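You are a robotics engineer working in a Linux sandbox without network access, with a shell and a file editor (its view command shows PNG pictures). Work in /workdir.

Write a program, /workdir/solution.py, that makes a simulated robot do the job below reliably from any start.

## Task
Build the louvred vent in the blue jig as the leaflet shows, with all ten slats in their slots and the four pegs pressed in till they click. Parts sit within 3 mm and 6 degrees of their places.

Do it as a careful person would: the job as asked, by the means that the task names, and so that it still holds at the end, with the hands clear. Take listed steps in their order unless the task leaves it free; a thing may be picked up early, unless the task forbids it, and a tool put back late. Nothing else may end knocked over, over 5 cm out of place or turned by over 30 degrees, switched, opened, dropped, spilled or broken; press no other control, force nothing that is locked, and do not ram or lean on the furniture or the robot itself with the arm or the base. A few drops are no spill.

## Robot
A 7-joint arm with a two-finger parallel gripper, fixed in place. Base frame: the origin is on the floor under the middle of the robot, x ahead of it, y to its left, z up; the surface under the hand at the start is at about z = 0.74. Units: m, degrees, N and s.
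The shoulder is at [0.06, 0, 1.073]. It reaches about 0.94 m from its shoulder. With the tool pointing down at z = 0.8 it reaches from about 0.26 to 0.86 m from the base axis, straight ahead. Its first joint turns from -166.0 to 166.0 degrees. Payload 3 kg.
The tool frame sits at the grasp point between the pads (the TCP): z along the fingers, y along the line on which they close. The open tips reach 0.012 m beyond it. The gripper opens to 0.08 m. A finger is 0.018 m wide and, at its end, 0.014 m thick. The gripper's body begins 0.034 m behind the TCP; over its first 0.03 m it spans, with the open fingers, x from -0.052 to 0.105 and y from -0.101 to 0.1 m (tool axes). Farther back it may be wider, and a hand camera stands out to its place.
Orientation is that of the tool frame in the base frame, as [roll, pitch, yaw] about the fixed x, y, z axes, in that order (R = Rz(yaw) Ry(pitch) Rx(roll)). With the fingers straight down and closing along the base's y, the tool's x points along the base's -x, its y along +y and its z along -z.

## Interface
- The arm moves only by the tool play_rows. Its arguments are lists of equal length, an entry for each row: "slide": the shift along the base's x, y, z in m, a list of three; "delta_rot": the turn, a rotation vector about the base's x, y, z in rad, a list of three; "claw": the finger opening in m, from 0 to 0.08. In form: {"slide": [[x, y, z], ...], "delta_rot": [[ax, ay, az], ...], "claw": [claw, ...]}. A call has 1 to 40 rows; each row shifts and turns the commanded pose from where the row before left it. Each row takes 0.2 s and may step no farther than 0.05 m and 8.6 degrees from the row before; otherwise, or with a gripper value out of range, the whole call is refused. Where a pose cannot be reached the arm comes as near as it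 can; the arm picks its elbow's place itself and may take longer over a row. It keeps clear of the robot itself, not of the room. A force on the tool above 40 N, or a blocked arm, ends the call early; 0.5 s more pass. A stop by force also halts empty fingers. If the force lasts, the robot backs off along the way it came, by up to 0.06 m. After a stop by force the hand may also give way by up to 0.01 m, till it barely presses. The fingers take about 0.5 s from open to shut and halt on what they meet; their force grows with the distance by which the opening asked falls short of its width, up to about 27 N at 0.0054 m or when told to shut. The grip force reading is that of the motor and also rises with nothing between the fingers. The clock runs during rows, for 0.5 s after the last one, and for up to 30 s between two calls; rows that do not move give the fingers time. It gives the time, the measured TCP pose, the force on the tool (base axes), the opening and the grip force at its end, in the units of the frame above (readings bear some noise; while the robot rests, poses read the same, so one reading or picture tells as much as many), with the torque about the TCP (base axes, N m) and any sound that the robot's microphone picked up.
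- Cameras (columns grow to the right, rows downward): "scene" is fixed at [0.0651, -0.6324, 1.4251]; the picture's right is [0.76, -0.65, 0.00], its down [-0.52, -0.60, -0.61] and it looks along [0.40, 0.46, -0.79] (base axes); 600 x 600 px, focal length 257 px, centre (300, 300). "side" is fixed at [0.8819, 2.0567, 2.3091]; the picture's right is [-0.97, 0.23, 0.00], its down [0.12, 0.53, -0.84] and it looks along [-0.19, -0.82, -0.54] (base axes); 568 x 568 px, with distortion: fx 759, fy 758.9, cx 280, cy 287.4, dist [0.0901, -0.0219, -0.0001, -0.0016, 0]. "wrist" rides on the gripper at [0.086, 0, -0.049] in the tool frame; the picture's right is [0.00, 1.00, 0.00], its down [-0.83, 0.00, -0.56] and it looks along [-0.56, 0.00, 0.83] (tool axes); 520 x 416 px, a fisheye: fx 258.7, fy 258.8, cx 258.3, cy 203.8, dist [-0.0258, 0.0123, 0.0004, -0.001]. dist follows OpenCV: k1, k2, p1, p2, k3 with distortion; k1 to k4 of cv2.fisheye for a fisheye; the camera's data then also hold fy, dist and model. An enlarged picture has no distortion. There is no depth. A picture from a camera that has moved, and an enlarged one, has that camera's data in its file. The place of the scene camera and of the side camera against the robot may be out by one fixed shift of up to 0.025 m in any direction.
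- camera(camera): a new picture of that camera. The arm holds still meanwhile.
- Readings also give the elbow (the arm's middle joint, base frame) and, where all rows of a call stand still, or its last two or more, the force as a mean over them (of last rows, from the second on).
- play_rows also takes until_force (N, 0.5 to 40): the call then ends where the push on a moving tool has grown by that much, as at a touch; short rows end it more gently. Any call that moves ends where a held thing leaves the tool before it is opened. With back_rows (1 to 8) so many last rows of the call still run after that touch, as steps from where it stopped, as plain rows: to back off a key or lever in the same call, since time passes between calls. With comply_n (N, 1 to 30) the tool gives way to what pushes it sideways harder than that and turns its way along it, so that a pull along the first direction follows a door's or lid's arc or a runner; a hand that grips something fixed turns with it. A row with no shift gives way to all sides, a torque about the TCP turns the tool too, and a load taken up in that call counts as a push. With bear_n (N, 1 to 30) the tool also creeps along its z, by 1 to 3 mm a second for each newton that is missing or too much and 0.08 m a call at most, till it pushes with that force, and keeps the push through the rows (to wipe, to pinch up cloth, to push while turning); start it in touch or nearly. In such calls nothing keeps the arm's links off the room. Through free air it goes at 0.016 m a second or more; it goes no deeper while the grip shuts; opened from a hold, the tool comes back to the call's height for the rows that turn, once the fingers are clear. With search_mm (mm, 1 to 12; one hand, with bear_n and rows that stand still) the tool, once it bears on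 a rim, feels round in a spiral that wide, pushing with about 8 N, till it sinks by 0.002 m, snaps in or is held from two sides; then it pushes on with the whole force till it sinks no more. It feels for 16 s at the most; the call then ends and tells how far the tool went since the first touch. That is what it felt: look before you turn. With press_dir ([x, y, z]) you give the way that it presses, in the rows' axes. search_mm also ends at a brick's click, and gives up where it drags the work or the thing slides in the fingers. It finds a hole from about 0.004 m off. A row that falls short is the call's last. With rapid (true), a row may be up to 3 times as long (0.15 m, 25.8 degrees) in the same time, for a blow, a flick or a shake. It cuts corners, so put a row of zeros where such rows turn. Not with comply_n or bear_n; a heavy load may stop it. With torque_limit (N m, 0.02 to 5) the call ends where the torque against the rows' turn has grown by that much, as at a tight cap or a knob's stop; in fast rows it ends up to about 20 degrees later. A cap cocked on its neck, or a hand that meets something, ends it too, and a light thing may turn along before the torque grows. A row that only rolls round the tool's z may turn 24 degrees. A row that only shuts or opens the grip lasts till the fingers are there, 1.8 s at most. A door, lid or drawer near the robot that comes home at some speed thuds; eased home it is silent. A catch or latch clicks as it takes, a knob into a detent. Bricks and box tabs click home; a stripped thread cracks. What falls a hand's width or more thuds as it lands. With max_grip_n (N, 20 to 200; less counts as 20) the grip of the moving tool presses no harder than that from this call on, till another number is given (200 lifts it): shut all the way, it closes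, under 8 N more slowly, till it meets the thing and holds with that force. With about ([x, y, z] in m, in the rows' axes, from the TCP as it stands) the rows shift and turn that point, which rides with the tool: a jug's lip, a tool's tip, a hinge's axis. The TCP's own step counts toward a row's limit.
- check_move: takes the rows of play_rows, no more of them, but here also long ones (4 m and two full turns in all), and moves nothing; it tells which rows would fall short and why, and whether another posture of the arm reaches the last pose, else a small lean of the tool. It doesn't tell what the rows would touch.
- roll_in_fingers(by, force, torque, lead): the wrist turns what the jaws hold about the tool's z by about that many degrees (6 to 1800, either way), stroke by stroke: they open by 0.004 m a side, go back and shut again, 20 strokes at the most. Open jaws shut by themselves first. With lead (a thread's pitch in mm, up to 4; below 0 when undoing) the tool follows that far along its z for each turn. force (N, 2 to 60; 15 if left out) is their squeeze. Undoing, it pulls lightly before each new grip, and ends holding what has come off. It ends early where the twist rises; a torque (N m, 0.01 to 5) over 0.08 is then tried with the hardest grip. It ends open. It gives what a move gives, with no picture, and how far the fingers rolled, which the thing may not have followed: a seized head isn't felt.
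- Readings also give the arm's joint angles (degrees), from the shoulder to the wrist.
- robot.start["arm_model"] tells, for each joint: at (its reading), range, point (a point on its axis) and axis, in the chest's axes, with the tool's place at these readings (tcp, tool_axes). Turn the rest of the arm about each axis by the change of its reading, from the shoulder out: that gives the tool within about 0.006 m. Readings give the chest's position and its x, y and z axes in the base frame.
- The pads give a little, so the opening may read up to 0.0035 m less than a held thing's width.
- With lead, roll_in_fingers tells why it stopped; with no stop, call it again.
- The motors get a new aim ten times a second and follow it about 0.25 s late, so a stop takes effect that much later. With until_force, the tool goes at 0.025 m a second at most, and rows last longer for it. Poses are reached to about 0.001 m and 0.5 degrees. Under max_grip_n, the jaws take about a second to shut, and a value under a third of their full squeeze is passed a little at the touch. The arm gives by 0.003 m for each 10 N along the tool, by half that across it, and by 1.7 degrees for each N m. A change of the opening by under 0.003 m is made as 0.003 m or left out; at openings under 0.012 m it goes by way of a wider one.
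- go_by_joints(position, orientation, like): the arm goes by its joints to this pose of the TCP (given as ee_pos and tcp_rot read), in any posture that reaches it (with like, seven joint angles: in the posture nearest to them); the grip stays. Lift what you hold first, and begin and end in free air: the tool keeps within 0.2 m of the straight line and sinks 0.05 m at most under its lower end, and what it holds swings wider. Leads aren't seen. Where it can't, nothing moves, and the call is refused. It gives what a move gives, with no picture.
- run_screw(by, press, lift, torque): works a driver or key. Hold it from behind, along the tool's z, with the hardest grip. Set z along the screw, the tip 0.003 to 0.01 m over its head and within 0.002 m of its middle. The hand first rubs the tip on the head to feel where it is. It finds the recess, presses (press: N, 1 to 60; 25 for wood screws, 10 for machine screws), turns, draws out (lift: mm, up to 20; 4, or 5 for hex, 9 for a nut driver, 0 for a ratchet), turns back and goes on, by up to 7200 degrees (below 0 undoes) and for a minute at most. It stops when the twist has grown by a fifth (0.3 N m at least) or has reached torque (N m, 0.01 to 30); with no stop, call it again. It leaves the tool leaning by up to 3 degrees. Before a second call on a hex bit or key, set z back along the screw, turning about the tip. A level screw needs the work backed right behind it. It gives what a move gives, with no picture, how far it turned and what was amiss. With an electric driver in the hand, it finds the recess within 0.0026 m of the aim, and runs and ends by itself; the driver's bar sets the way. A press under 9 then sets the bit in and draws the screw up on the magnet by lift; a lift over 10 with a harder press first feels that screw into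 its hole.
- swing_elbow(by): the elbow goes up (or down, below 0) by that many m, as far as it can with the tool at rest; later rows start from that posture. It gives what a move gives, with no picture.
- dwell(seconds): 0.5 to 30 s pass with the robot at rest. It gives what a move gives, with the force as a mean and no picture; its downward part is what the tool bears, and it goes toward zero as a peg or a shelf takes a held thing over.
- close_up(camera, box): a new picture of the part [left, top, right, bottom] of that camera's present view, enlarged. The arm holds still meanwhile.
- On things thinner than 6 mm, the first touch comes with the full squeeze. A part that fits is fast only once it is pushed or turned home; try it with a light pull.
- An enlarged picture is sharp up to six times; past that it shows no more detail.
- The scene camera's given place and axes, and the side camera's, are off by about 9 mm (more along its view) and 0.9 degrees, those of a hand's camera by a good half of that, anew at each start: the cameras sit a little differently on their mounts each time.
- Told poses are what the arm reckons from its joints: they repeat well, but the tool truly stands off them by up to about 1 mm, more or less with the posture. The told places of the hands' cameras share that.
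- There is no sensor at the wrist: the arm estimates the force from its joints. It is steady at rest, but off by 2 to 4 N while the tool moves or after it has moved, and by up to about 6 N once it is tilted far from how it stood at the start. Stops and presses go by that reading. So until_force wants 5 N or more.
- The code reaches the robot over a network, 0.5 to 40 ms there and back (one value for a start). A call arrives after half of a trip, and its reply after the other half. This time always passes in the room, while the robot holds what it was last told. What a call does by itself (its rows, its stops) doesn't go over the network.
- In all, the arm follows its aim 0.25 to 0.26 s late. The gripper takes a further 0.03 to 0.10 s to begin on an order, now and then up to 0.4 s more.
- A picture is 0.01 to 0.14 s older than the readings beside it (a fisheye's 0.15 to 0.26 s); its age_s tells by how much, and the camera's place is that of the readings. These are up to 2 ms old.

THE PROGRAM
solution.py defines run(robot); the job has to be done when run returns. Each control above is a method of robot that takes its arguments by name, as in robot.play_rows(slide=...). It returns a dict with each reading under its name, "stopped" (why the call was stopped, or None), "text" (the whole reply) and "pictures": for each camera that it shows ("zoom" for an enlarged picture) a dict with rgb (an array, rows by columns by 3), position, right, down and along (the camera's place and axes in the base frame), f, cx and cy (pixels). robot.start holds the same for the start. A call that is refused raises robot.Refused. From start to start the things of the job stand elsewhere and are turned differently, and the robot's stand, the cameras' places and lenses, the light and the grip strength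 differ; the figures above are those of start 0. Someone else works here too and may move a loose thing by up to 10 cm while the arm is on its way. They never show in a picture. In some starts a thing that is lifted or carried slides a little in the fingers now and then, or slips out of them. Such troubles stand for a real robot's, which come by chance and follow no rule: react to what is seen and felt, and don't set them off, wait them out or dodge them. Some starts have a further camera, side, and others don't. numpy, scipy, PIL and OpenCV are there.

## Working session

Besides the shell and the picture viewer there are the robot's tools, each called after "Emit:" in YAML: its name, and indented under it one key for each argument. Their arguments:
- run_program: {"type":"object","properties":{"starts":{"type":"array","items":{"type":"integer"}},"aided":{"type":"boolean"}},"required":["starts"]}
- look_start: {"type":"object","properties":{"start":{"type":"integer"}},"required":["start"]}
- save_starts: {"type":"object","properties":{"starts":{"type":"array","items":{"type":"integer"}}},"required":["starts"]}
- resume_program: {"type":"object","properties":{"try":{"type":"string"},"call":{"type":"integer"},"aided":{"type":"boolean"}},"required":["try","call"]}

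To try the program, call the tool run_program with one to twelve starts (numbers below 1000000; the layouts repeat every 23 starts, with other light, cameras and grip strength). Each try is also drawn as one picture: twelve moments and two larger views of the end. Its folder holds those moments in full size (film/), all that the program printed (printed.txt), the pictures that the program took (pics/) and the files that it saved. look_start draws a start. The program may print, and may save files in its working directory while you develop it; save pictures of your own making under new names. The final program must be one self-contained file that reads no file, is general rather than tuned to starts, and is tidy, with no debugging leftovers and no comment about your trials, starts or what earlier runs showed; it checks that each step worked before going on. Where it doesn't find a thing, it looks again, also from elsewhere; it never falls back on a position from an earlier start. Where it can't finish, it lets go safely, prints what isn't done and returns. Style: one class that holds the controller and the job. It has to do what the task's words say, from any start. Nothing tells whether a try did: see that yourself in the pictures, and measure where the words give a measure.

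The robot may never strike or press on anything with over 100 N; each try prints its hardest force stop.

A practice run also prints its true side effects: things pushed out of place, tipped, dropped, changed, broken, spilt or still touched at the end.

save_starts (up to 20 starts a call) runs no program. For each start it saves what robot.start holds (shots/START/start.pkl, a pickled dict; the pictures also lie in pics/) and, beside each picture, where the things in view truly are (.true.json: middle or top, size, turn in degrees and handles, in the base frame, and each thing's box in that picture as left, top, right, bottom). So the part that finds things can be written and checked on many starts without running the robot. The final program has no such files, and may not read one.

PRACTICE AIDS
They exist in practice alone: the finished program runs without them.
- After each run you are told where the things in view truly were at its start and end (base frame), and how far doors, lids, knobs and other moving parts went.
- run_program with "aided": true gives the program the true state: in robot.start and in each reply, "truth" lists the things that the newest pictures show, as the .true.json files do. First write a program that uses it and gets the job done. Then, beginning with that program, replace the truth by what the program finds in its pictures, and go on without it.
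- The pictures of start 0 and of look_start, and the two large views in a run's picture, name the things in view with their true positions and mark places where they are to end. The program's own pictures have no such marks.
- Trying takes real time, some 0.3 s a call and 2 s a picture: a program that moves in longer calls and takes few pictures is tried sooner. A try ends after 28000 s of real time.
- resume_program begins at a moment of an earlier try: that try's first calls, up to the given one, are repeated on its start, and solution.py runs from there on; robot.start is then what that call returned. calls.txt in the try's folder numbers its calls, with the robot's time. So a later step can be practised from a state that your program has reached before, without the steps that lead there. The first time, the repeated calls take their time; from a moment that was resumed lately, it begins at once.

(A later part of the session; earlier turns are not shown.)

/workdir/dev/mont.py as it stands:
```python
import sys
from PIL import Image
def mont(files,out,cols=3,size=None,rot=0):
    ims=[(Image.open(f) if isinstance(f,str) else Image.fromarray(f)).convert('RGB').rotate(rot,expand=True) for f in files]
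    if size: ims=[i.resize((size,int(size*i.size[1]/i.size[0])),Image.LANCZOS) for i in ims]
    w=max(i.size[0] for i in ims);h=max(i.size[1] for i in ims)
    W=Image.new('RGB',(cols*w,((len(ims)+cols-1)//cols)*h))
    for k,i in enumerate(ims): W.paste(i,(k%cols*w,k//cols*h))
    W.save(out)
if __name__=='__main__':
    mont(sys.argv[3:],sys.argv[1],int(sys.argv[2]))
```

Emit:
run_program:
  starts: [0]
  aided: true

```text
start 0: the program ran to its end; ended at 268 s after 176 calls; force stops 0; side effects: none; picture: runs/004_start0/film.png
truly, at the start (base frame, m): near louvre stile middle [0.467, 0.048, 0.76], turned 177.0 degrees; dovetailed rail middle [0.508, 0.239, 0.76], turned 1.0 degrees; cover strip middle [0.297, -0.226, 0.746], turned -92.0 degrees; louvre slat middle [0.293, 0.237, 0.77], turned 148.0 degrees; louvre slat middle [0.323, 0.223, 0.77], turned 148.0 degrees; louvre slat middle [0.353, 0.209, 0.77], turned 148.0 degrees; louvre slat middle [0.383, 0.195, 0.77], turned 148.0 degrees; louvre slat middle [0.413, 0.181, 0.77], turned 148.0 degrees; far louvre stile middle [0.55, -0.461, 0.76], turned -2.0 degrees; dovetailed rail middle [0.486, -0.599, 0.76], turned -5.0 degrees; cover strip middle [0.614, -0.212, 0.746], turned 87.0 degrees; louvre slat middle [0.287, -0.632, 0.77], turned 0.0 degrees; louvre slat middle [0.32, -0.631, 0.77], turned 0.0 degrees; louvre slat middle [0.352, -0.629, 0.77], turned 0.0 degrees; louvre slat middle [0.385, -0.628, 0.77], turned 0.0 degrees; louvre slat middle [0.418, -0.626, 0.77], turned 0.0 degrees
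truly, at the end (base frame, m): near louvre stile middle [0.467, 0.048, 0.76], turned 177.0 degrees; dovetailed rail middle [0.508, 0.239, 0.76], turned 1.0 degrees; cover strip middle [0.297, -0.226, 0.746], turned -92.0 degrees; louvre slat middle [0.293, 0.237, 0.77], turned 148.0 degrees; louvre slat middle [0.323, 0.223, 0.77], turned 148.0 degrees; louvre slat middle [0.353, 0.209, 0.77], turned 148.0 degrees; louvre slat middle [0.383, 0.195, 0.77], turned 148.0 degrees; louvre slat middle [0.413, 0.181, 0.77], turned 148.0 degrees; far louvre stile middle [0.55, -0.461, 0.76], turned -2.0 degrees; dovetailed rail middle [0.486, -0.599, 0.76], turned -5.0 degrees; cover strip middle [0.614, -0.212, 0.746], turned 87.0 degrees; louvre slat middle [0.287, -0.632, 0.77], turned 0.0 degrees; louvre slat middle [0.32, -0.631, 0.77], turned 0.0 degrees; louvre slat middle [0.352, -0.629, 0.77], turned 0.0 degrees; louvre slat middle [0.385, -0.628, 0.77], turned 0.0 degrees; louvre slat middle [0.418, -0.626, 0.77], turned 0.0 degrees
9212] err [-35.4 151.8  19.9] [ -6.87   7.09 -29.38] F [-1.2, -1.0, -0.4] T [0.11, -0.04, 0.02] w 0.0799 0.0 q [-11.7, 44.8, -49.2, 93.8, 7.0, 86.4, -31.2] None
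 t 238.9 p [0.2455, -0.4773, 0.909] err [-35.8 151.7  20.3] [ 17.73   6.68 -24.72] F [-0.1, 0.7, -1.9] T [0.22, 0.15, -0.15] w 0.0799 0.1 q [-27.2, 17.1, -46.2, 127.1, 32.9, 54.6, -68.6] None
  dwell t 241.4 p [0.2454, -0.4776, 0.9091] err [-35.9 151.4  20.4] [ 17.66   6.8  -24.75] F [-0.5, -0.1, -1.3] T [0.31, 0.18, -0.17] w 0.0799 0.0 q [-27.1, 17.2, -46.3, 127.0, 32.7, 54.6, -68.3] None
 t 244.4 p [0.3166, -0.4067, 0.9084] err [-35.4 151.6  19.7] [  6.71 -17.95 -24.79] F [-0.8, -1.7, 0.4] T [0.03, 0.0, -0.12] w 0.0799 0.2 q [-3.4, 2.6, -51.7, 150.2, 25.3, 13.3, 38.4] None
  dwell t 247.0 p [0.3165, -0.4069, 0.9086] err [-35.5 151.4  19.9] [  6.72 -18.03 -24.57] F [-0.7, -1.7, 0.5] T [0.03, 0.03, -0.14] w 0.0799 0.1 q [-3.5, 2.5, -51.7, 150.2, 25.4, 13.4, 38.1] None
 t 249.1 p [0.5556, -0.3573, 0.8942] err [-34.4 152.6  19.7] [  6.83 -15.32 -25.88] F [-1.0, -0.1, 0.2] T [0.07, -0.08, -0.01] w 0.0799 0.1 q [4.2, 26.9, -39.5, 121.6, 39.0, 28.9, 53.8] None
  dwell t 251.6 p [0.5547, -0.3578, 0.8947] err [-35.3 152.1  20.2] [  6.98 -15.56 -25.88] F [-0.8, 0.1, -0.9] T [0.03, 0.0, -0.26] w 0.0799 0.0 q [4.0, 26.7, -39.4, 121.8, 39.3, 28.6, 53.5] None
 t 254.9 p [0.5919, -0.4124, 0.8828] err [-41.4 157.6  21.5] [ -8.92   3.58 -37.22] F [-1.5, 0.4, -0.8] T [0.03, -0.01, -0.14] w 0.0799 0.0 q [-29.6, 75.1, -22.3, 25.2, 12.0, 116.0, -0.4] None
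  dwell t 257.4 p [0.592, -0.4123, 0.883] err [-41.3 157.7  21.7] [ -8.92   3.58 -37.22] F [-1.4, 0.4, -0.7] T [0.02, -0.02, -0.14] w 0.0799 0.1 q [-29.6, 75.0, -22.3, 25.3, 12.0, 115.9, -0.3] None
 t 259.7 p [0.4885, -0.4121, 0.8961] err [-41.4 157.9  21.6] [ 19.71   3.73 -32.83] F [-0.5, 0.8, 0.0] T [-0.06, 0.15, -0.19] w 0.0799 0.1 q [-28.4, 24.6, -20.5, 113.3, 33.2, 52.0, -35.5] None
  dwell t 262.3 p [0.4887, -0.412, 0.896] err [-41.2 158.   21.5] [ 19.74   3.83 -32.85] F [-0.4, 0.7, 0.3] T [-0.07, 0.17, -0.19] w 0.0799 0.0 q [-28.4, 24.7, -20.5, 113.2, 33.1, 52.1, -35.4] None
 t 265.3 p [0.549, -0.4722, 0.8963] err [-41.  157.9  21.8] [ -3.47  19.69 -32.48] F [-1.8, 0.6, 0.4] T [-0.12, -0.05, -0.11] w 0.0799 0.2 q [-36.3, 45.9, -10.3, 73.9, 5.3, 78.4, -102.2] None
  dwell t 267.8 p [0.5492, -0.4718, 0.8962] err [-40.8 158.3  21.7] [ -3.43  19.7  -32.68] F [-1.4, 0.6, 0.4] T [-0.07, 0.01, -0.09] w 0.0799 0.2 q [-36.2, 45.8, -10.4, 74.0, 5.4, 78.3, -102.1] None
```

```bash
cd /workdir && cut -c1-260 runs/004_start0/printed.txt | sed -e 's/F \[[^]]*\] T \[[^]]*\]//' | head -92; python3 - <<'EOF'
import sys,glob,pickle; sys.path.insert(0,'/workdir/dev')
from mont import mont
L=pickle.load(open('/workdir/runs/004_start0/hand.pkl','rb'))
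mont([l['pic']['rgb'] for l in L],'/tmp/a.png',4,450)
EOF
```

```text
 t 4.1 p [0.3602, -0.2997, 1.0499] err [ 0.2  0.3 -0.1] [ 0.2  -0.07  0.07]  w 0.0799 0.1 q [-20.8, -13.4, -39.3, 137.4, 35.7, 73.2, 55.0] None
  dwell t 5.6 p [0.3602, -0.3, 1.0499] err [ 0.2  0.  -0.1] [ 0.2  -0.07  0.17]  w 0.0799 0.0 q [-20.8, -13.3, -39.3, 137.4, 35.7, 73.2, 54.8] None
 t 7.0 p [0.3602, -0.3, 1.0499] err [ 0.2  0.  -0.1] [ 0.2  -0.07  0.17]  w 0.0 16.5 q [-20.8, -13.3, -39.3, 137.4, 35.7, 73.2, 54.8] None
  dwell t 8.5 p [0.3602, -0.3, 1.0498] err [ 0.2  0.  -0.2] [ 0.2  -0.07  0.17]  w 0.0 16.5 q [-20.8, -13.3, -39.3, 137.4, 35.7, 73.2, 54.8] None
 t 11.8 p [0.3597, -0.2996, 1.0496] err [-0.3  0.4 -0.4] [-0.01  0.14  0.  ]  w 0.0199 0.0 q [-13.6, -22.9, -29.9, 142.8, -13.3, 58.2, 5.6] None
  dwell t 13.3 p [0.3597, -0.2998, 1.0496] err [-0.3  0.2 -0.4] [ 0.06  0.08 -0.1 ]  w 0.0199 0.1 q [-13.7, -22.9, -29.9, 142.8, -13.3, 58.2, 5.7] None
 t 16.6 p [0.3601, -0.2996, 1.0492] err [ 0.1  0.4 -0.8] [ 0.23 -0.19 -0.  ]  w 0.03 0.1 q [21.1, -51.2, -75.5, 139.9, -4.4, 62.1, -92.1] None
  dwell t 18.1 p [0.3601, -0.2997, 1.0492] err [ 0.1  0.3 -0.8] [ 0.24 -0.02 -0.16]  w 0.03 0.0 q [21.0, -51.1, -75.4, 139.9, -4.4, 62.1, -91.9] None
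 t 21.2 p [0.3602, -0.3, 1.0491] err [ 0.2  0.  -0.9] [-0.01  0.14 -0.4 ]  w 0.0 21.0 q [5.1, -27.0, -60.9, 139.8, 17.6, 63.6, -19.9] None
  dwell t 22.8 p [0.3603, -0.2999, 1.0493] err [ 0.3  0.1 -0.7] [-0.08  0.06 -0.2 ]  w 0.0 20.8 q [5.2, -27.0, -61.0, 139.8, 17.6, 63.6, -20.1] None
 t 25.6 p [0.3606, -0.3, 1.0495] err [ 0.6  0.  -0.5] [-0.29  0.12 -0.1 ]  w 0.0 21.1 q [-14.2, -15.8, -14.9, 141.4, -46.3, 71.4, 34.4] None
  dwell t 27.1 p [0.3603, -0.3, 1.0496] err [ 0.3  0.  -0.4] [-0.08  0.06 -0.1 ]  w 0.0 20.2 q [-14.2, -15.9, -14.9, 141.4, -46.2, 71.4, 34.2] None
 t 29.2 p [0.4503, -0.1998, 1.0003] err [0.3 0.2 0.3] [-0.2  0.2 -0.1]  w 0.0799 0.1 q [1.3, -14.9, -28.2, 144.4, -9.5, 49.3, -19.7] None
  dwell t 30.7 p [0.4503, -0.1998, 1.0002] err [0.3 0.2 0.2] [-0.2  0.2 -0.2]  w 0.0799 0.1 q [1.2, -14.9, -28.1, 144.5, -9.6, 49.2, -19.5] None
  dwell t 32.2 p [0.4503, -0.1998, 1.0002] err [0.3 0.2 0.2] [-0.2  0.2 -0.2]  w 0.0799 0.0 q [1.2, -14.9, -28.1, 144.5, -9.6, 49.2, -19.5] None
  dwell t 33.8 p [0.4503, -0.1998, 1.0002] err [0.3 0.2 0.2] [-0.2  0.2 -0.2]  w 0.0799 0.0 q [1.2, -14.9, -28.1, 144.5, -9.6, 49.2, -19.5] None
  dwell t 35.3 p [0.4503, -0.1998, 1.0002] err [0.3 0.2 0.2] [-0.2  0.2 -0.2]  w 0.0799 0.0 q [1.2, -14.9, -28.1, 144.5, -9.6, 49.2, -19.5] None
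  dwell t 36.8 p [0.4503, -0.1998, 1.0002] err [0.3 0.2 0.2] [-0.2  0.2 -0.2]  w 0.0799 0.0 q [1.2, -14.9, -28.1, 144.5, -9.6, 49.2, -19.5] None
 t 38.4 p [0.5039, -0.2201, 1.0114] err [ 1.1 -0.1  0.1] [-0.17  0.   -0.29]  w 0.0799 0.0 q [2.7, 15.3, -26.2, 107.7, -6.8, 89.8, -22.3] None
  dwell t 40.9 p [0.5036, -0.22, 1.0112] err [ 0.8  0.  -0.1] [-0.25  0.   -0.23]  w 0.0799 0.0 q [2.7, 15.3, -26.2, 107.8, -6.8, 89.7, -22.3] None
 t 43.9 p [0.4601, -0.2095, 0.9664] err [0.1 1.1 1. ] [-0.1  -0.09 -0.06]  w 0.0799 0.0 q [2.3, -10.4, -25.5, 148.5, -45.8, 39.8, -77.4] None
  dwell t 46.5 p [0.4602, -0.2098, 0.9665] err [0.2 0.8 1.1] [-0.   -0.09 -0.26]  w 0.0799 0.2 q [2.4, -10.3, -25.5, 148.4, -45.6, 40.0, -77.3] None
 t 49.4 p [0.4139, -0.2196, 0.9608] err [0.6 0.4 0.3] [-0.1   0.2  -0.08]  w 0.0799 0.0 q [0.4, -9.8, -30.5, 144.3, -12.5, 53.6, -21.1] None
  dwell t 52.0 p [0.4138, -0.2198, 0.9609] err [0.5 0.2 0.4] [-0.  -0.  -0.1]  w 0.0799 0.0 q [0.3, -9.8, -30.5, 144.4, -12.3, 53.5, -21.2] None
 t 55.0 p [0.4611, -0.2291, 0.9657] err [1.1 0.3 0.3] [ 0.    0.09 -0.46]  w 0.0799 0.1 q [-4.0, 2.3, -32.8, 131.5, 23.5, 64.2, 39.8] None
  dwell t 57.5 p [0.4609, -0.2289, 0.9657] err [0.9 0.5 0.3] [-0.    0.09  0.14]  w 0.0799 0.1 q [-4.0, 2.3, -32.8, 131.4, 23.3, 64.4, 39.5] None
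 t 60.5 p [0.4227, -0.0485, 0.8609] err [-0.6  1.5 -0.4] [-0.08  0.3   0.26]  w 0.0799 0.0 q [9.7, 11.2, -15.4, 138.1, -1.0, 65.2, -6.0] None
  dwell t 63.0 p [0.4228, -0.0488, 0.8612] err [-0.5  1.2 -0.1] [-0.08  0.3  -0.04]  w 0.0799 0.1 q [9.6, 11.2, -15.5, 138.1, -0.8, 65.1, -5.9] None
 t 66.0 p [0.3796, -0.0866, 0.8827] err [-0.4  1.  -0.3] [0.1 0.  0.2]  w 0.0799 0.0 q [10.7, -16.0, -30.7, 168.0, -17.8, 27.0, -93.1] None
  dwell t 68.5 p [0.3797, -0.0868, 0.8826] err [-0.3  0.8 -0.4] [ 0.1  0.1 -0.1]  w 0.0799 0.0 q [10.6, -16.0, -30.6, 168.0, -17.8, 27.1, -92.9] None
 t 71.5 p [0.343, -0.0498, 0.8828] err [ 0.6  0.2 -0.2] [-0.1 -0.3 -0.3]  w 0.0799 0.0 q [26.6, -29.8, -50.0, 173.8, -43.2, 33.8, 18.7] None
  dwell t 74.0 p [0.3431, -0.0498, 0.8828] err [ 0.7  0.2 -0.2] [-0.  -0.2 -0.1]  w 0.0799 0.1 q [26.6, -29.8, -50.0, 173.8, -43.0, 33.9, 18.3] None
 t 77.0 p [0.3803, -0.0114, 0.8832] err [0.3 1.  0.2] [-0.2  0.1 -0.1]  w 0.0799 0.0 q [21.7, -17.9, -29.0, 169.8, -19.5, 27.4, 101.4] None
  dwell t 79.5 p [0.3802, -0.0119, 0.8832] err [0.2 0.5 0.2] [-0.2  0.1  0.2]  w 0.0799 0.2 q [21.7, -17.9, -29.1, 169.8, -19.5, 27.4, 101.0] None
 t 82.5 p [0.5828, -0.0495, 0.8614] err [-0.5  0.5  0.1] [ 0.   0.1 -0.1]  w 0.0799 0.1 q [22.6, 36.7, -30.9, 102.5, 13.3, 80.3, -14.8] None
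  dwell t 85.0 p [0.5823, -0.0492, 0.8614] err [-1.   0.8  0.1] [ 0.   0.1 -0.1]  w 0.0799 0.0 q [22.7, 36.6, -30.9, 102.6, 13.3, 80.2, -14.8] None
 t 88.0 p [0.5395, -0.0865, 0.8836] err [-0.5  1.1  0.6] [ 0.2 -0.1  0.2]  w 0.0799 0.1 q [12.3, 8.9, -21.9, 140.0, 6.7, 31.8, -105.3] None
  dwell t 90.6 p [0.5396, -0.0865, 0.8835] err [-0.4  1.1  0.5] [ 0.1 -0.   0. ]  w 0.0799 0.1 q [12.4, 9.0, -22.0, 139.9, 6.6, 31.9, -105.0] None
 t 93.5 p [0.5021, -0.0493, 0.8828] err [-0.3  0.7 -0.2] [-0.  -0.2 -0.3]  w 0.0799 0.1 q [20.9, 3.0, -26.9, 148.2, 2.8, 28.9, -8.1] None
  dwell t 96.1 p [0.5021, -0.0492, 0.8829] err [-0.3  0.8 -0.1] [ 0.  -0.2  0. ]  w 0.0799 0.0 q [20.9, 3.0, -26.8, 148.2, 2.8, 29.0, -8.3] None
 t 99.0 p [0.5397, -0.0119, 0.883] err [-0.3  0.5 -0. ] [-0.2  0.1 -0.3]  w 0.0799 0.0 q [34.5, 9.1, -34.8, 141.2, 9.6, 31.8, 82.1] None
  dwell t 101.6 p [0.5397, -0.0121, 0.883] err [-0.3  0.3 -0. ] [-0.1  0.1 -0.2]  w 0.0799 0.1 q [34.4, 9.1, -34.8, 141.2, 9.6, 31.8, 81.9] None
 t 104.5 p [0.5827, -0.3899, 0.8615] err [-0.6  0.1  0.2] [ 0.33  0.1  -0.12]  w 0.0799 0.0 q [-15.7, 54.9, -24.4, 68.8, 1.0, 88.0, -35.9] None
  dwell t 107.1 p [0.5824, -0.3899, 0.8614] err [-0.9  0.1  0.1] [ 0.17  0.1  -0.31]  w 0.0799 0.0 q [-15.6, 54.7, -24.5, 69.1, 1.0, 87.8, -35.6] None
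 t 110.1 p [0.5403, -0.4273, 0.883] err [ 0.3  0.3 -0. ] [ 0.2 -0.1  0.4]  w 0.0799 0.0 q [-37.7, 29.6, -4.3, 106.2, 3.3, 44.3, -134.2] None
  dwell t 112.6 p [0.5392, -0.427, 0.883] err [-0.8  0.6 -0. ] [ 0.2 -0.1  0.1]  w 0.0799 0.0 q [-37.7, 29.5, -4.4, 106.4, 3.4, 44.3, -134.0] None
 t 115.6 p [0.5024, -0.39, 0.8831] err [-0.   0.   0.1] [-0.4  0.  -0.1]  w 0.0799 0.0 q [-21.8, 23.3, -19.9, 118.7, 11.8, 39.6, -49.2] None
  dwell t 118.1 p [0.5022, -0.3902, 0.883] err [-0.2 -0.2 -0. ] [-0.3 -0.   0.1]  w 0.0799 0.1 q [-21.8, 23.3, -19.9, 118.7, 11.7, 39.7, -49.4] None
 t 121.1 p [0.5397, -0.3525, 0.8827] err [-0.3 -0.1 -0.3] [ 0. -0. -0.]  w 0.0799 0.1 q [-2.0, 27.8, -35.4, 116.7, 23.4, 42.6, 38.2] None
  dwell t 123.6 p [0.5397, -0.3523, 0.8831] err [-0.3  0.1  0.1] [-0.1  0.1  0.1]  w 0.0799 0.2 q [-2.0, 27.7, -35.4, 116.7, 23.4, 42.6, 38.1] None
 t 126.6 p [0.4226, -0.3896, 0.8611] err [-0.7  0.4 -0.2] [-0.  -0.   0.3]  w 0.0799 0.0 q [-14.8, 32.0, -27.6, 110.3, -8.6, 67.0, -37.1] None
  dwell t 129.1 p [0.4228, -0.3895, 0.8611] err [-0.5  0.5 -0.2] [-0.08  0.    0.06]  w 0.0799 0.0 q [-14.7, 32.0, -27.6, 110.3, -8.5, 67.0, -36.9] None
 t 132.1 p [0.3801, -0.427, 0.8829] err [ 0.1  0.6 -0.1] [ 0.  -0.1  0.1]  w 0.0799 0.0 q [-43.6, 14.7, -9.4, 130.7, 4.3, 34.8, -146.3] None
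  dwell t 134.6 p [0.38, -0.427, 0.883] err [ 0.   0.6 -0. ] [ 0.   0.  -0.1]  w 0.0799 0.1 q [-43.5, 14.7, -9.5, 130.7, 4.1, 34.8, -146.0] None
 t 137.6 p [0.3426, -0.3895, 0.8835] err [0.2 0.5 0.5] [-0.1 -0.1 -0.1]  w 0.0799 0.1 q [-32.3, 8.1, -21.1, 141.2, 5.7, 31.2, -58.0] None
  dwell t 140.2 p [0.3426, -0.3897, 0.8836] err [0.2 0.3 0.6] [-0.1 -0.1 -0. ]  w 0.0799 0.1 q [-32.4, 8.1, -21.1, 141.2, 5.7, 31.3, -58.1] None
 t 143.1 p [0.3795, -0.3527, 0.8833] err [-0.5 -0.3  0.3] [-0.2 -0.1  0.1]  w 0.0799 0.1 q [-19.5, 7.7, -27.5, 142.2, 6.9, 30.9, 37.2] None
  dwell t 145.7 p [0.3793, -0.3529, 0.8832] err [-0.7 -0.5  0.2] [-0.1 -0.1  0.2]  w 0.0799 0.0 q [-19.6, 7.7, -27.5, 142.2, 6.9, 30.9, 36.9] None
 t 148.8 p [0.3626, 0.0555, 0.8817] err [-0.7 -0.5  0.4] [-0.08  0.1   0.16]  w 0.0799 0.0 q [9.1, -0.2, -1.1, 149.2, 4.8, 64.9, 4.6] None
  dwell t 151.3 p [0.3628, 0.055, 0.8818] err [-0.5 -1.   0.5] [-0.08  0.   -0.04]  w 0.0799 0.1 q [9.1, -0.2, -1.1, 149.3, 4.8, 64.8, 4.6] None
 t 154.3 p [0.3196, 0.0984, 0.882] err [-0.4 -0.9  0.7] [-0.   -0.17  0.01]  w 0.0799 0.0 q [25.2, -12.5, 9.7, 165.0, -32.7, 52.8, -29.6] None
  dwell t 156.8 p [0.3191, 0.0986, 0.8818] err [-0.9 -0.7  0.5] [-0.1  -0.08 -0.04]  w 0.0799 0.1 q [25.3, -12.5, 9.9, 164.9, -32.6, 52.9, -29.6] None
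 t 158.7 p [0.32, 0.0457, 0.8856] err [ 0.  60.4 -3.1] [-26.3   -0.05   0.2 ]  w 0.0799 0.0 q [58.9, -40.8, -57.3, 173.7, -60.6, 53.7, -33.2] None
  dwell t 161.2 p [0.32, 0.0455, 0.8856] err [ 0.  60.2 -3.1] [-2.64e+01 -2.00e-02  1.00e-01]  w 0.0799 0.0 q [58.8, -40.7, -57.2, 173.6, -60.5, 53.6, -33.2] None
 t 164.4 p [0.5089, 0.1079, 0.877] err [-1.4 59.9 -4.3] [2.00e-02 2.63e+01 1.20e-01]  w 0.0799 0.2 q [49.9, 53.7, -50.5, 93.6, 31.5, 114.9, -15.9] None
  dwell t 166.9 p [0.5088, 0.1076, 0.8775] err [-1.5 59.6 -3.8] [ 0.11 26.2   0.17]  w 0.0799 0.0 q [49.9, 53.6, -50.5, 93.7, 31.5, 114.8, -16.1] None
 t 169.9 p [0.4663, 0.1511, 0.8772] err [-0.7 59.8 -4.1] [-26.1    0.14   0.07]  w 0.0799 0.2 q [89.9, 35.6, -52.7, 128.0, -20.8, 68.8, -42.4] None
  dwell t 172.4 p [0.4664, 0.1509, 0.8772] err [-0.6 59.6 -4.1] [-26.2    0.18  -0.12]  w 0.0799 0.1 q [89.8, 35.6, -52.7, 127.9, -20.7, 68.9, -42.4] None
 t 174.4 p [0.4662, 0.0363, 0.8853] err [-0.8 59.  -3.4] [-26.1   -0.18  -0.11]  w 0.0799 0.1 q [82.0, -7.5, -76.7, 152.2, -33.3, 35.1, -56.0] None
  dwell t 176.9 p [0.4662, 0.0372, 0.885] err [-0.8 59.9 -3.7] [-26.3   -0.18  -0.1 ]  w 0.0799 0.1 q [82.1, -7.3, -76.6, 152.2, -33.3, 35.1, -55.9] None
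 t 180.2 p [0.6423, 0.0954, 0.8772] err [-11.   55.4  -4.1] [ 0.98 24.22  4.8 ]  w 0.0799 0.1 q [17.8, 79.2, -38.4, 27.2, 35.6, 137.4, -5.5] None
  dwell t 182.8 p [0.6424, 0.0959, 0.8776] err [-10.9  55.9  -3.7] [ 1.11 24.12  4.76]  w 0.0799 0.0 q [17.8, 79.1, -38.3, 27.3, 35.6, 137.4, -5.6] None
 t 185.7 p [0.5993, 0.1386, 0.8778] err [-10.7  55.3  -3.5] [-24.14   1.15   5.11]  w 0.0799 0.0 q [78.2, 51.4, -55.2, 110.1, -13.5, 63.1, -61.2] None
  dwell t 188.3 p [0.5996, 0.1392, 0.8783] err [-10.4  55.9  -3. ] [-24.13   1.08   5.18]  w 0.0799 0.1 q [78.2, 51.3, -55.2, 110.0, -13.5, 63.2, -61.2] None
 t 190.2 p [0.5995, 0.0249, 0.8858] err [-10.5  55.6  -2.9] [-24.02  -2.79   4.04]  w 0.0799 0.0 q [48.1, 20.1, -43.1, 130.7, 8.0, 33.1, -94.0] None
  dwell t 192.8 p [0.5995, 0.0251, 0.8857] err [-10.5  55.8  -3. ] [-24.22  -2.78   3.94]  w 0.0799 0.1 q [48.3, 20.1, -43.2, 130.7, 7.8, 33.2, -93.7] None
 t 195.8 p [0.4395, -0.1437, 0.9973] err [-10.5  56.3  -2.7] [-1.96 23.85  4.37]  w 0.0799 0.0 q [52.4, -15.3, -66.7, 133.9, -21.7, 77.2, -5.6] None
 t 198.7 p [0.5098, -0.5011, 0.9085] err [-19.4  97.9   7.2] [ 0.77 20.29  5.07]  w 0.0799 0.0 q [-26.2, 81.7, -48.2, 23.5, 5.5, 118.1, -57.7] None
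  dwell t 201.2 p [0.5096, -0.5009, 0.9086] err [-19.6  98.1   7.3] [ 0.76 20.39  5.06]  w 0.0799 0.1 q [-26.0, 81.5, -48.2, 23.8, 5.5, 118.0, -57.7] None
 t 203.7 p [0.3954, -0.5007, 0.8956] err [-19.9  98.3   6.9] [-2.96 20.51  3.97]  w 0.0799 0.0 q [-13.4, 30.9, -43.9, 114.2, 21.1, 45.7, -72.7] None
  dwell t 206.2 p [0.3954, -0.5006, 0.8955] err [-19.9  98.4   6.8] [-3.35 20.19  3.93]  w 0.0799 0.1 q [-13.3, 30.7, -43.9, 114.6, 21.3, 45.0, -72.8] None
 t 209.2 p [0.4657, -0.4405, 0.9021] err [-20.3  98.4   7.6] [20.32  2.8   3.87]  w 0.0799 0.0 q [-1.5, 39.5, -54.1, 105.6, 39.1, 66.2, 12.9] None
  dwell t 211.7 p [0.4658, -0.4406, 0.9022] err [-20.2  98.3   7.7] [20.32  2.76  4.16]  w 0.0799 0.1 q [-1.5, 39.5, -54.1, 105.6, 39.1, 66.2, 12.7] None
 t 214.3 p [0.4875, -0.5231, 0.8811] err [-35.8 151.9  19.8] [ -6.83   6.96 -29.35]  w 0.0799 0.2 q [-36.1, 78.3, -37.0, 24.2, 14.7, 115.7, -22.2] None
  dwell t 216.9 p [0.4877, -0.523, 0.8812] err [-35.6 152.   19.9] [ -6.87   6.87 -29.35]  w 0.0799 0.2 q [-36.1, 78.3, -37.0, 24.3, 14.7, 115.7, -22.2] None
 t 219.2 p [0.3803, -0.5227, 0.891] err [-35.1 152.3  20.6] [ 19.52   7.06 -22.74]  w 0.0799 0.0 q [-33.6, 31.0, -32.4, 108.0, 43.0, 57.8, -64.3] None
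  dwell t 221.7 p [0.3801, -0.5231, 0.891] err [-35.3 151.9  20.6] [ 19.46   7.16 -22.88]  w 0.0799 0.1 q [-33.5, 31.0, -32.5, 107.9, 43.0, 57.7, -64.1] None
 t 224.7 p [0.4448, -0.5787, 0.8954] err [-35.2 151.9  19.7] [ -6.88  17.62 -24.25]  w 0.0799 0.2 q [-39.9, 49.8, -23.3, 70.5, 13.4, 78.5, -125.9] None
  dwell t 227.2 p [0.4448, -0.5784, 0.8951] err [-35.2 152.2  19.4] [ -6.94  17.66 -24.46]  w 0.0799 0.0 q [-39.9, 49.8, -23.4, 70.6, 13.5, 78.4, -125.8] None
 t 228.6 p [0.3167, -0.5472, 0.9088] err [-35.3 152.5  20.1] [ -6.9   17.44 -24.49]  w 0.0799 0.0 q [-37.8, 32.0, -29.3, 100.8, 9.7, 66.0, -133.6] None
  dwell t 231.1 p [0.317, -0.5475, 0.9086] err [-35.  152.2  19.9] [ -6.83  17.64 -24.55]  w 0.0799 0.0 q [-37.8, 32.1, -29.3, 100.6, 9.6, 66.2, -133.5] None
 t 234.3 p [0.3595, -0.4773, 0.921] err [-35.7 151.7  19.7] [ -7.01   7.16 -29.55]  w 0.0799 0.0 q [-11.6, 44.8, -49.2, 93.8, 7.0, 86.4, -31.0] None
```

View /tmp/a.png

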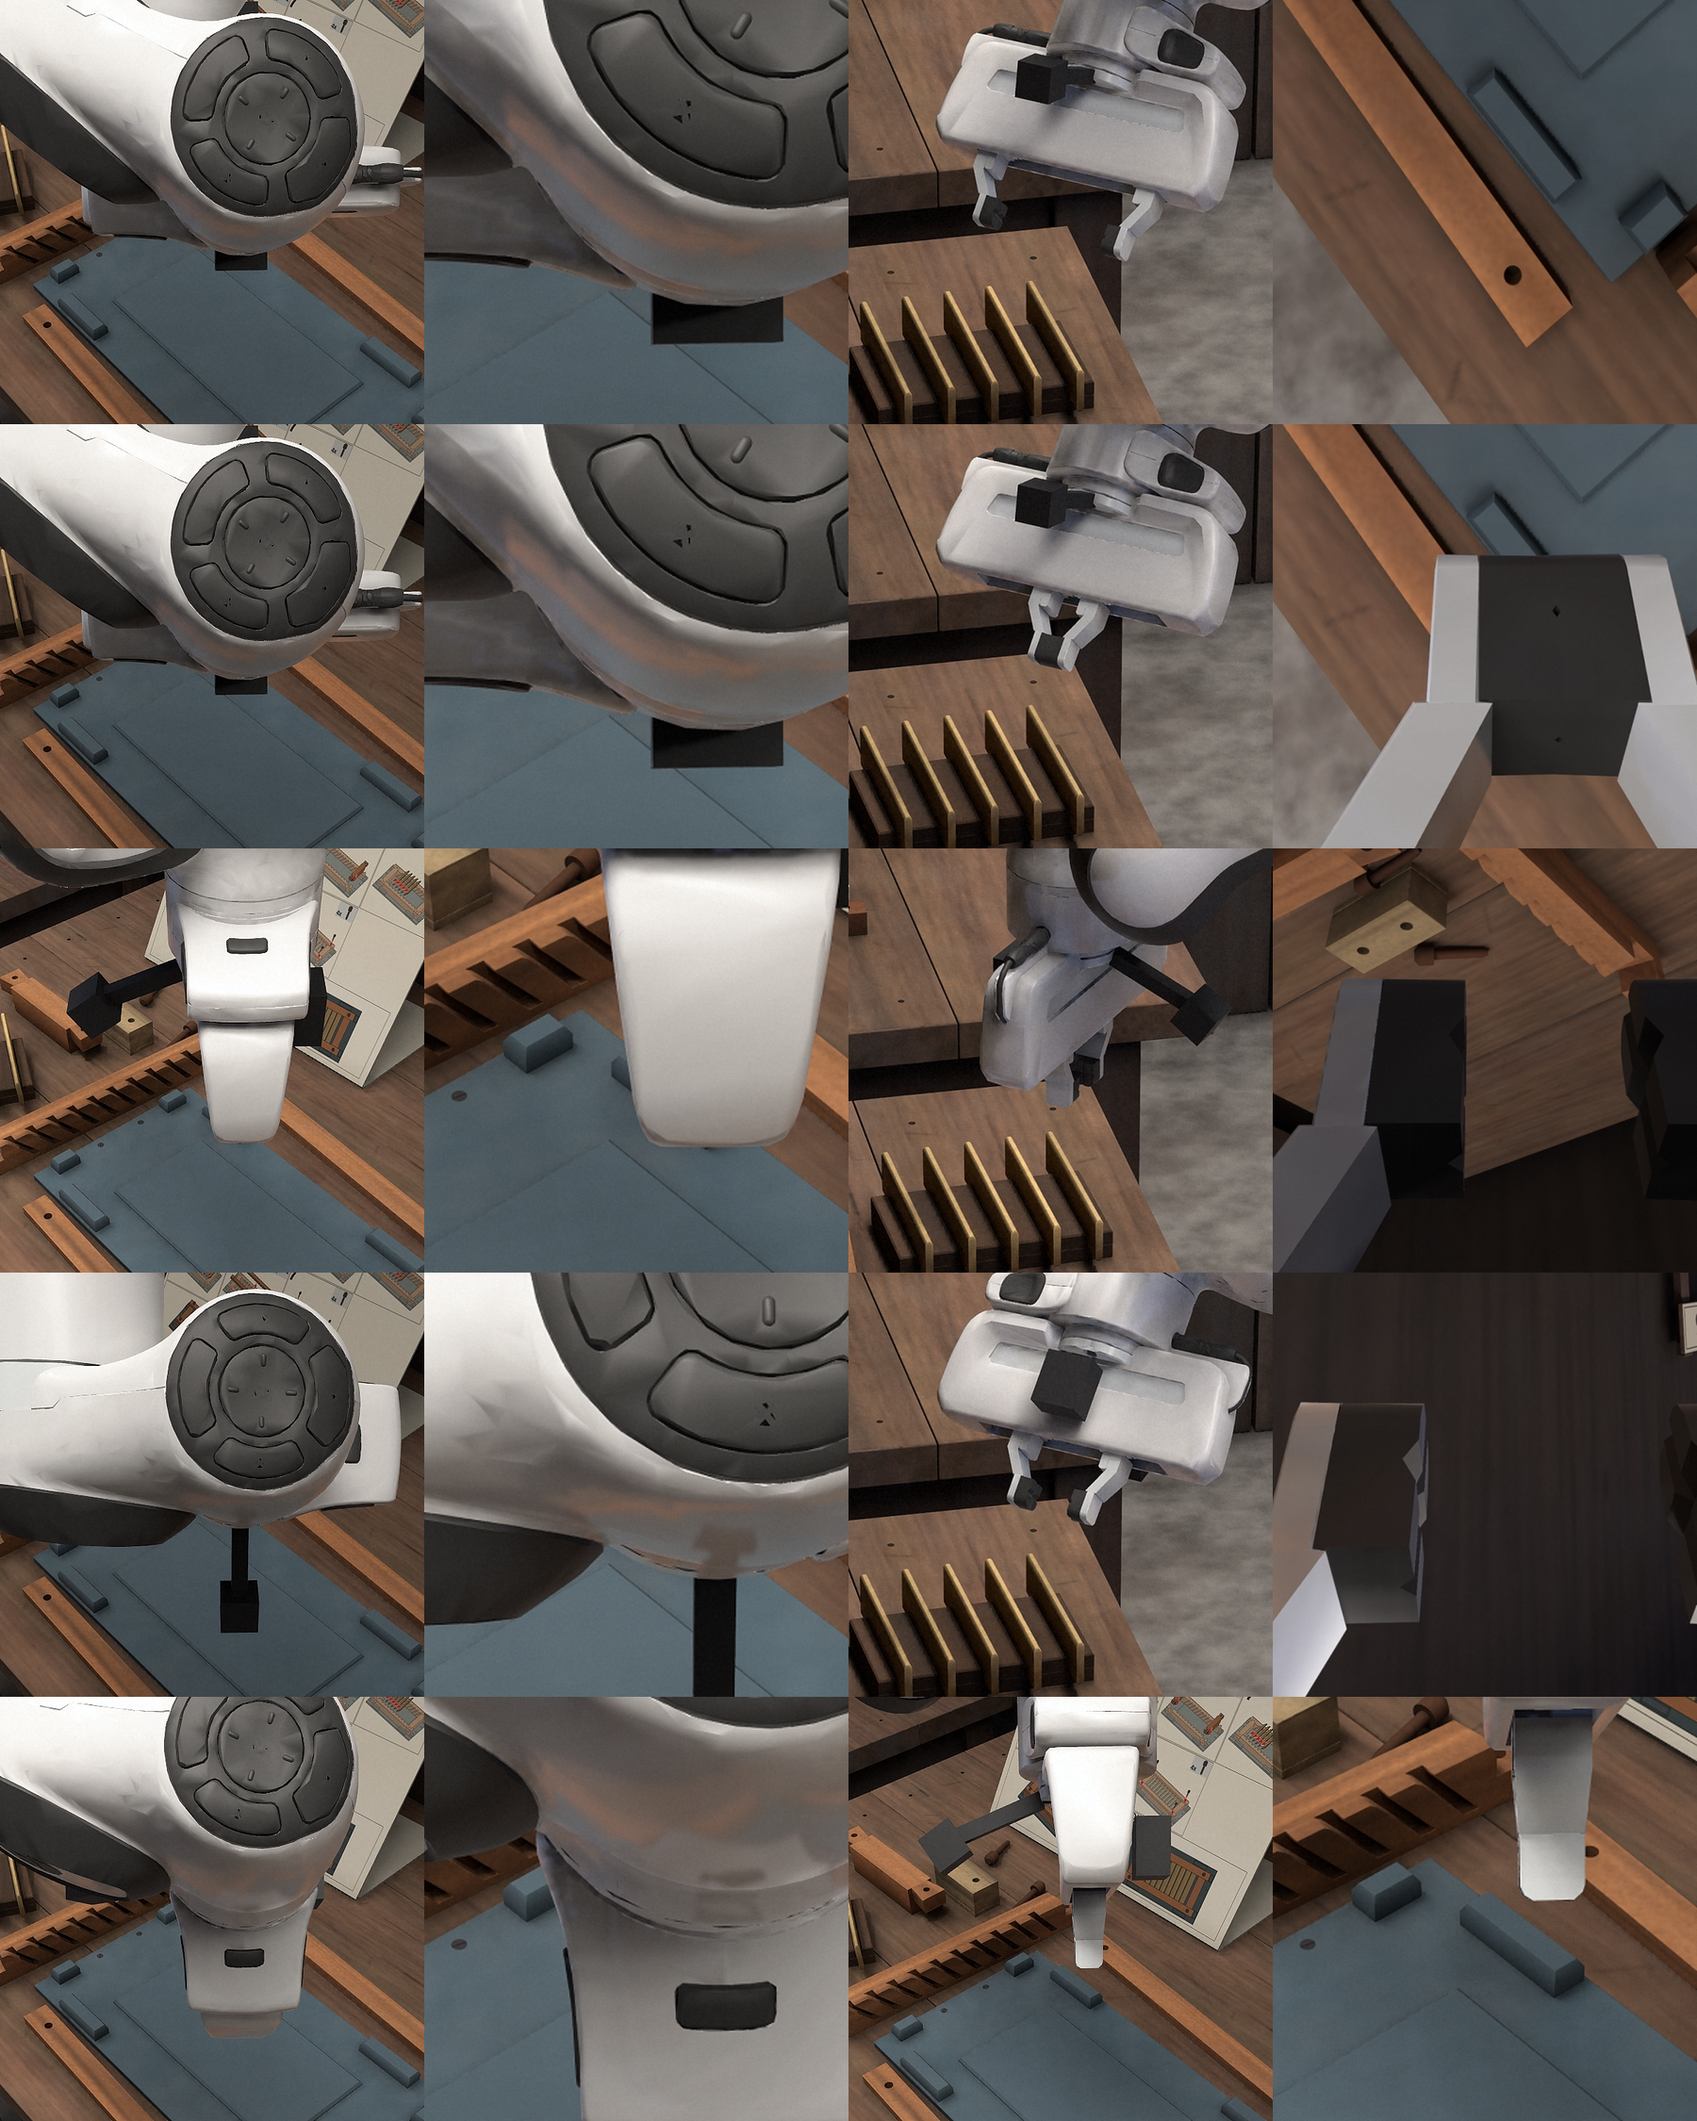

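```bash
cd /workdir && python3 - <<'EOF'
import sys,glob,pickle; sys.path.insert(0,'/workdir/dev')
from mont import mont
g=lambda n:[l['pic']['rgb'] for l in pickle.load(open(f'/workdir/runs/004_start0/{n}.pkl','rb'))]
mont(g('stile')[:6]+g('rail'),'/tmp/a.png',4,450)
mont(g('rack')+g('peg')[1::2],'/tmp/b.png',4,450)
EOF
```

```text
(no output)
```

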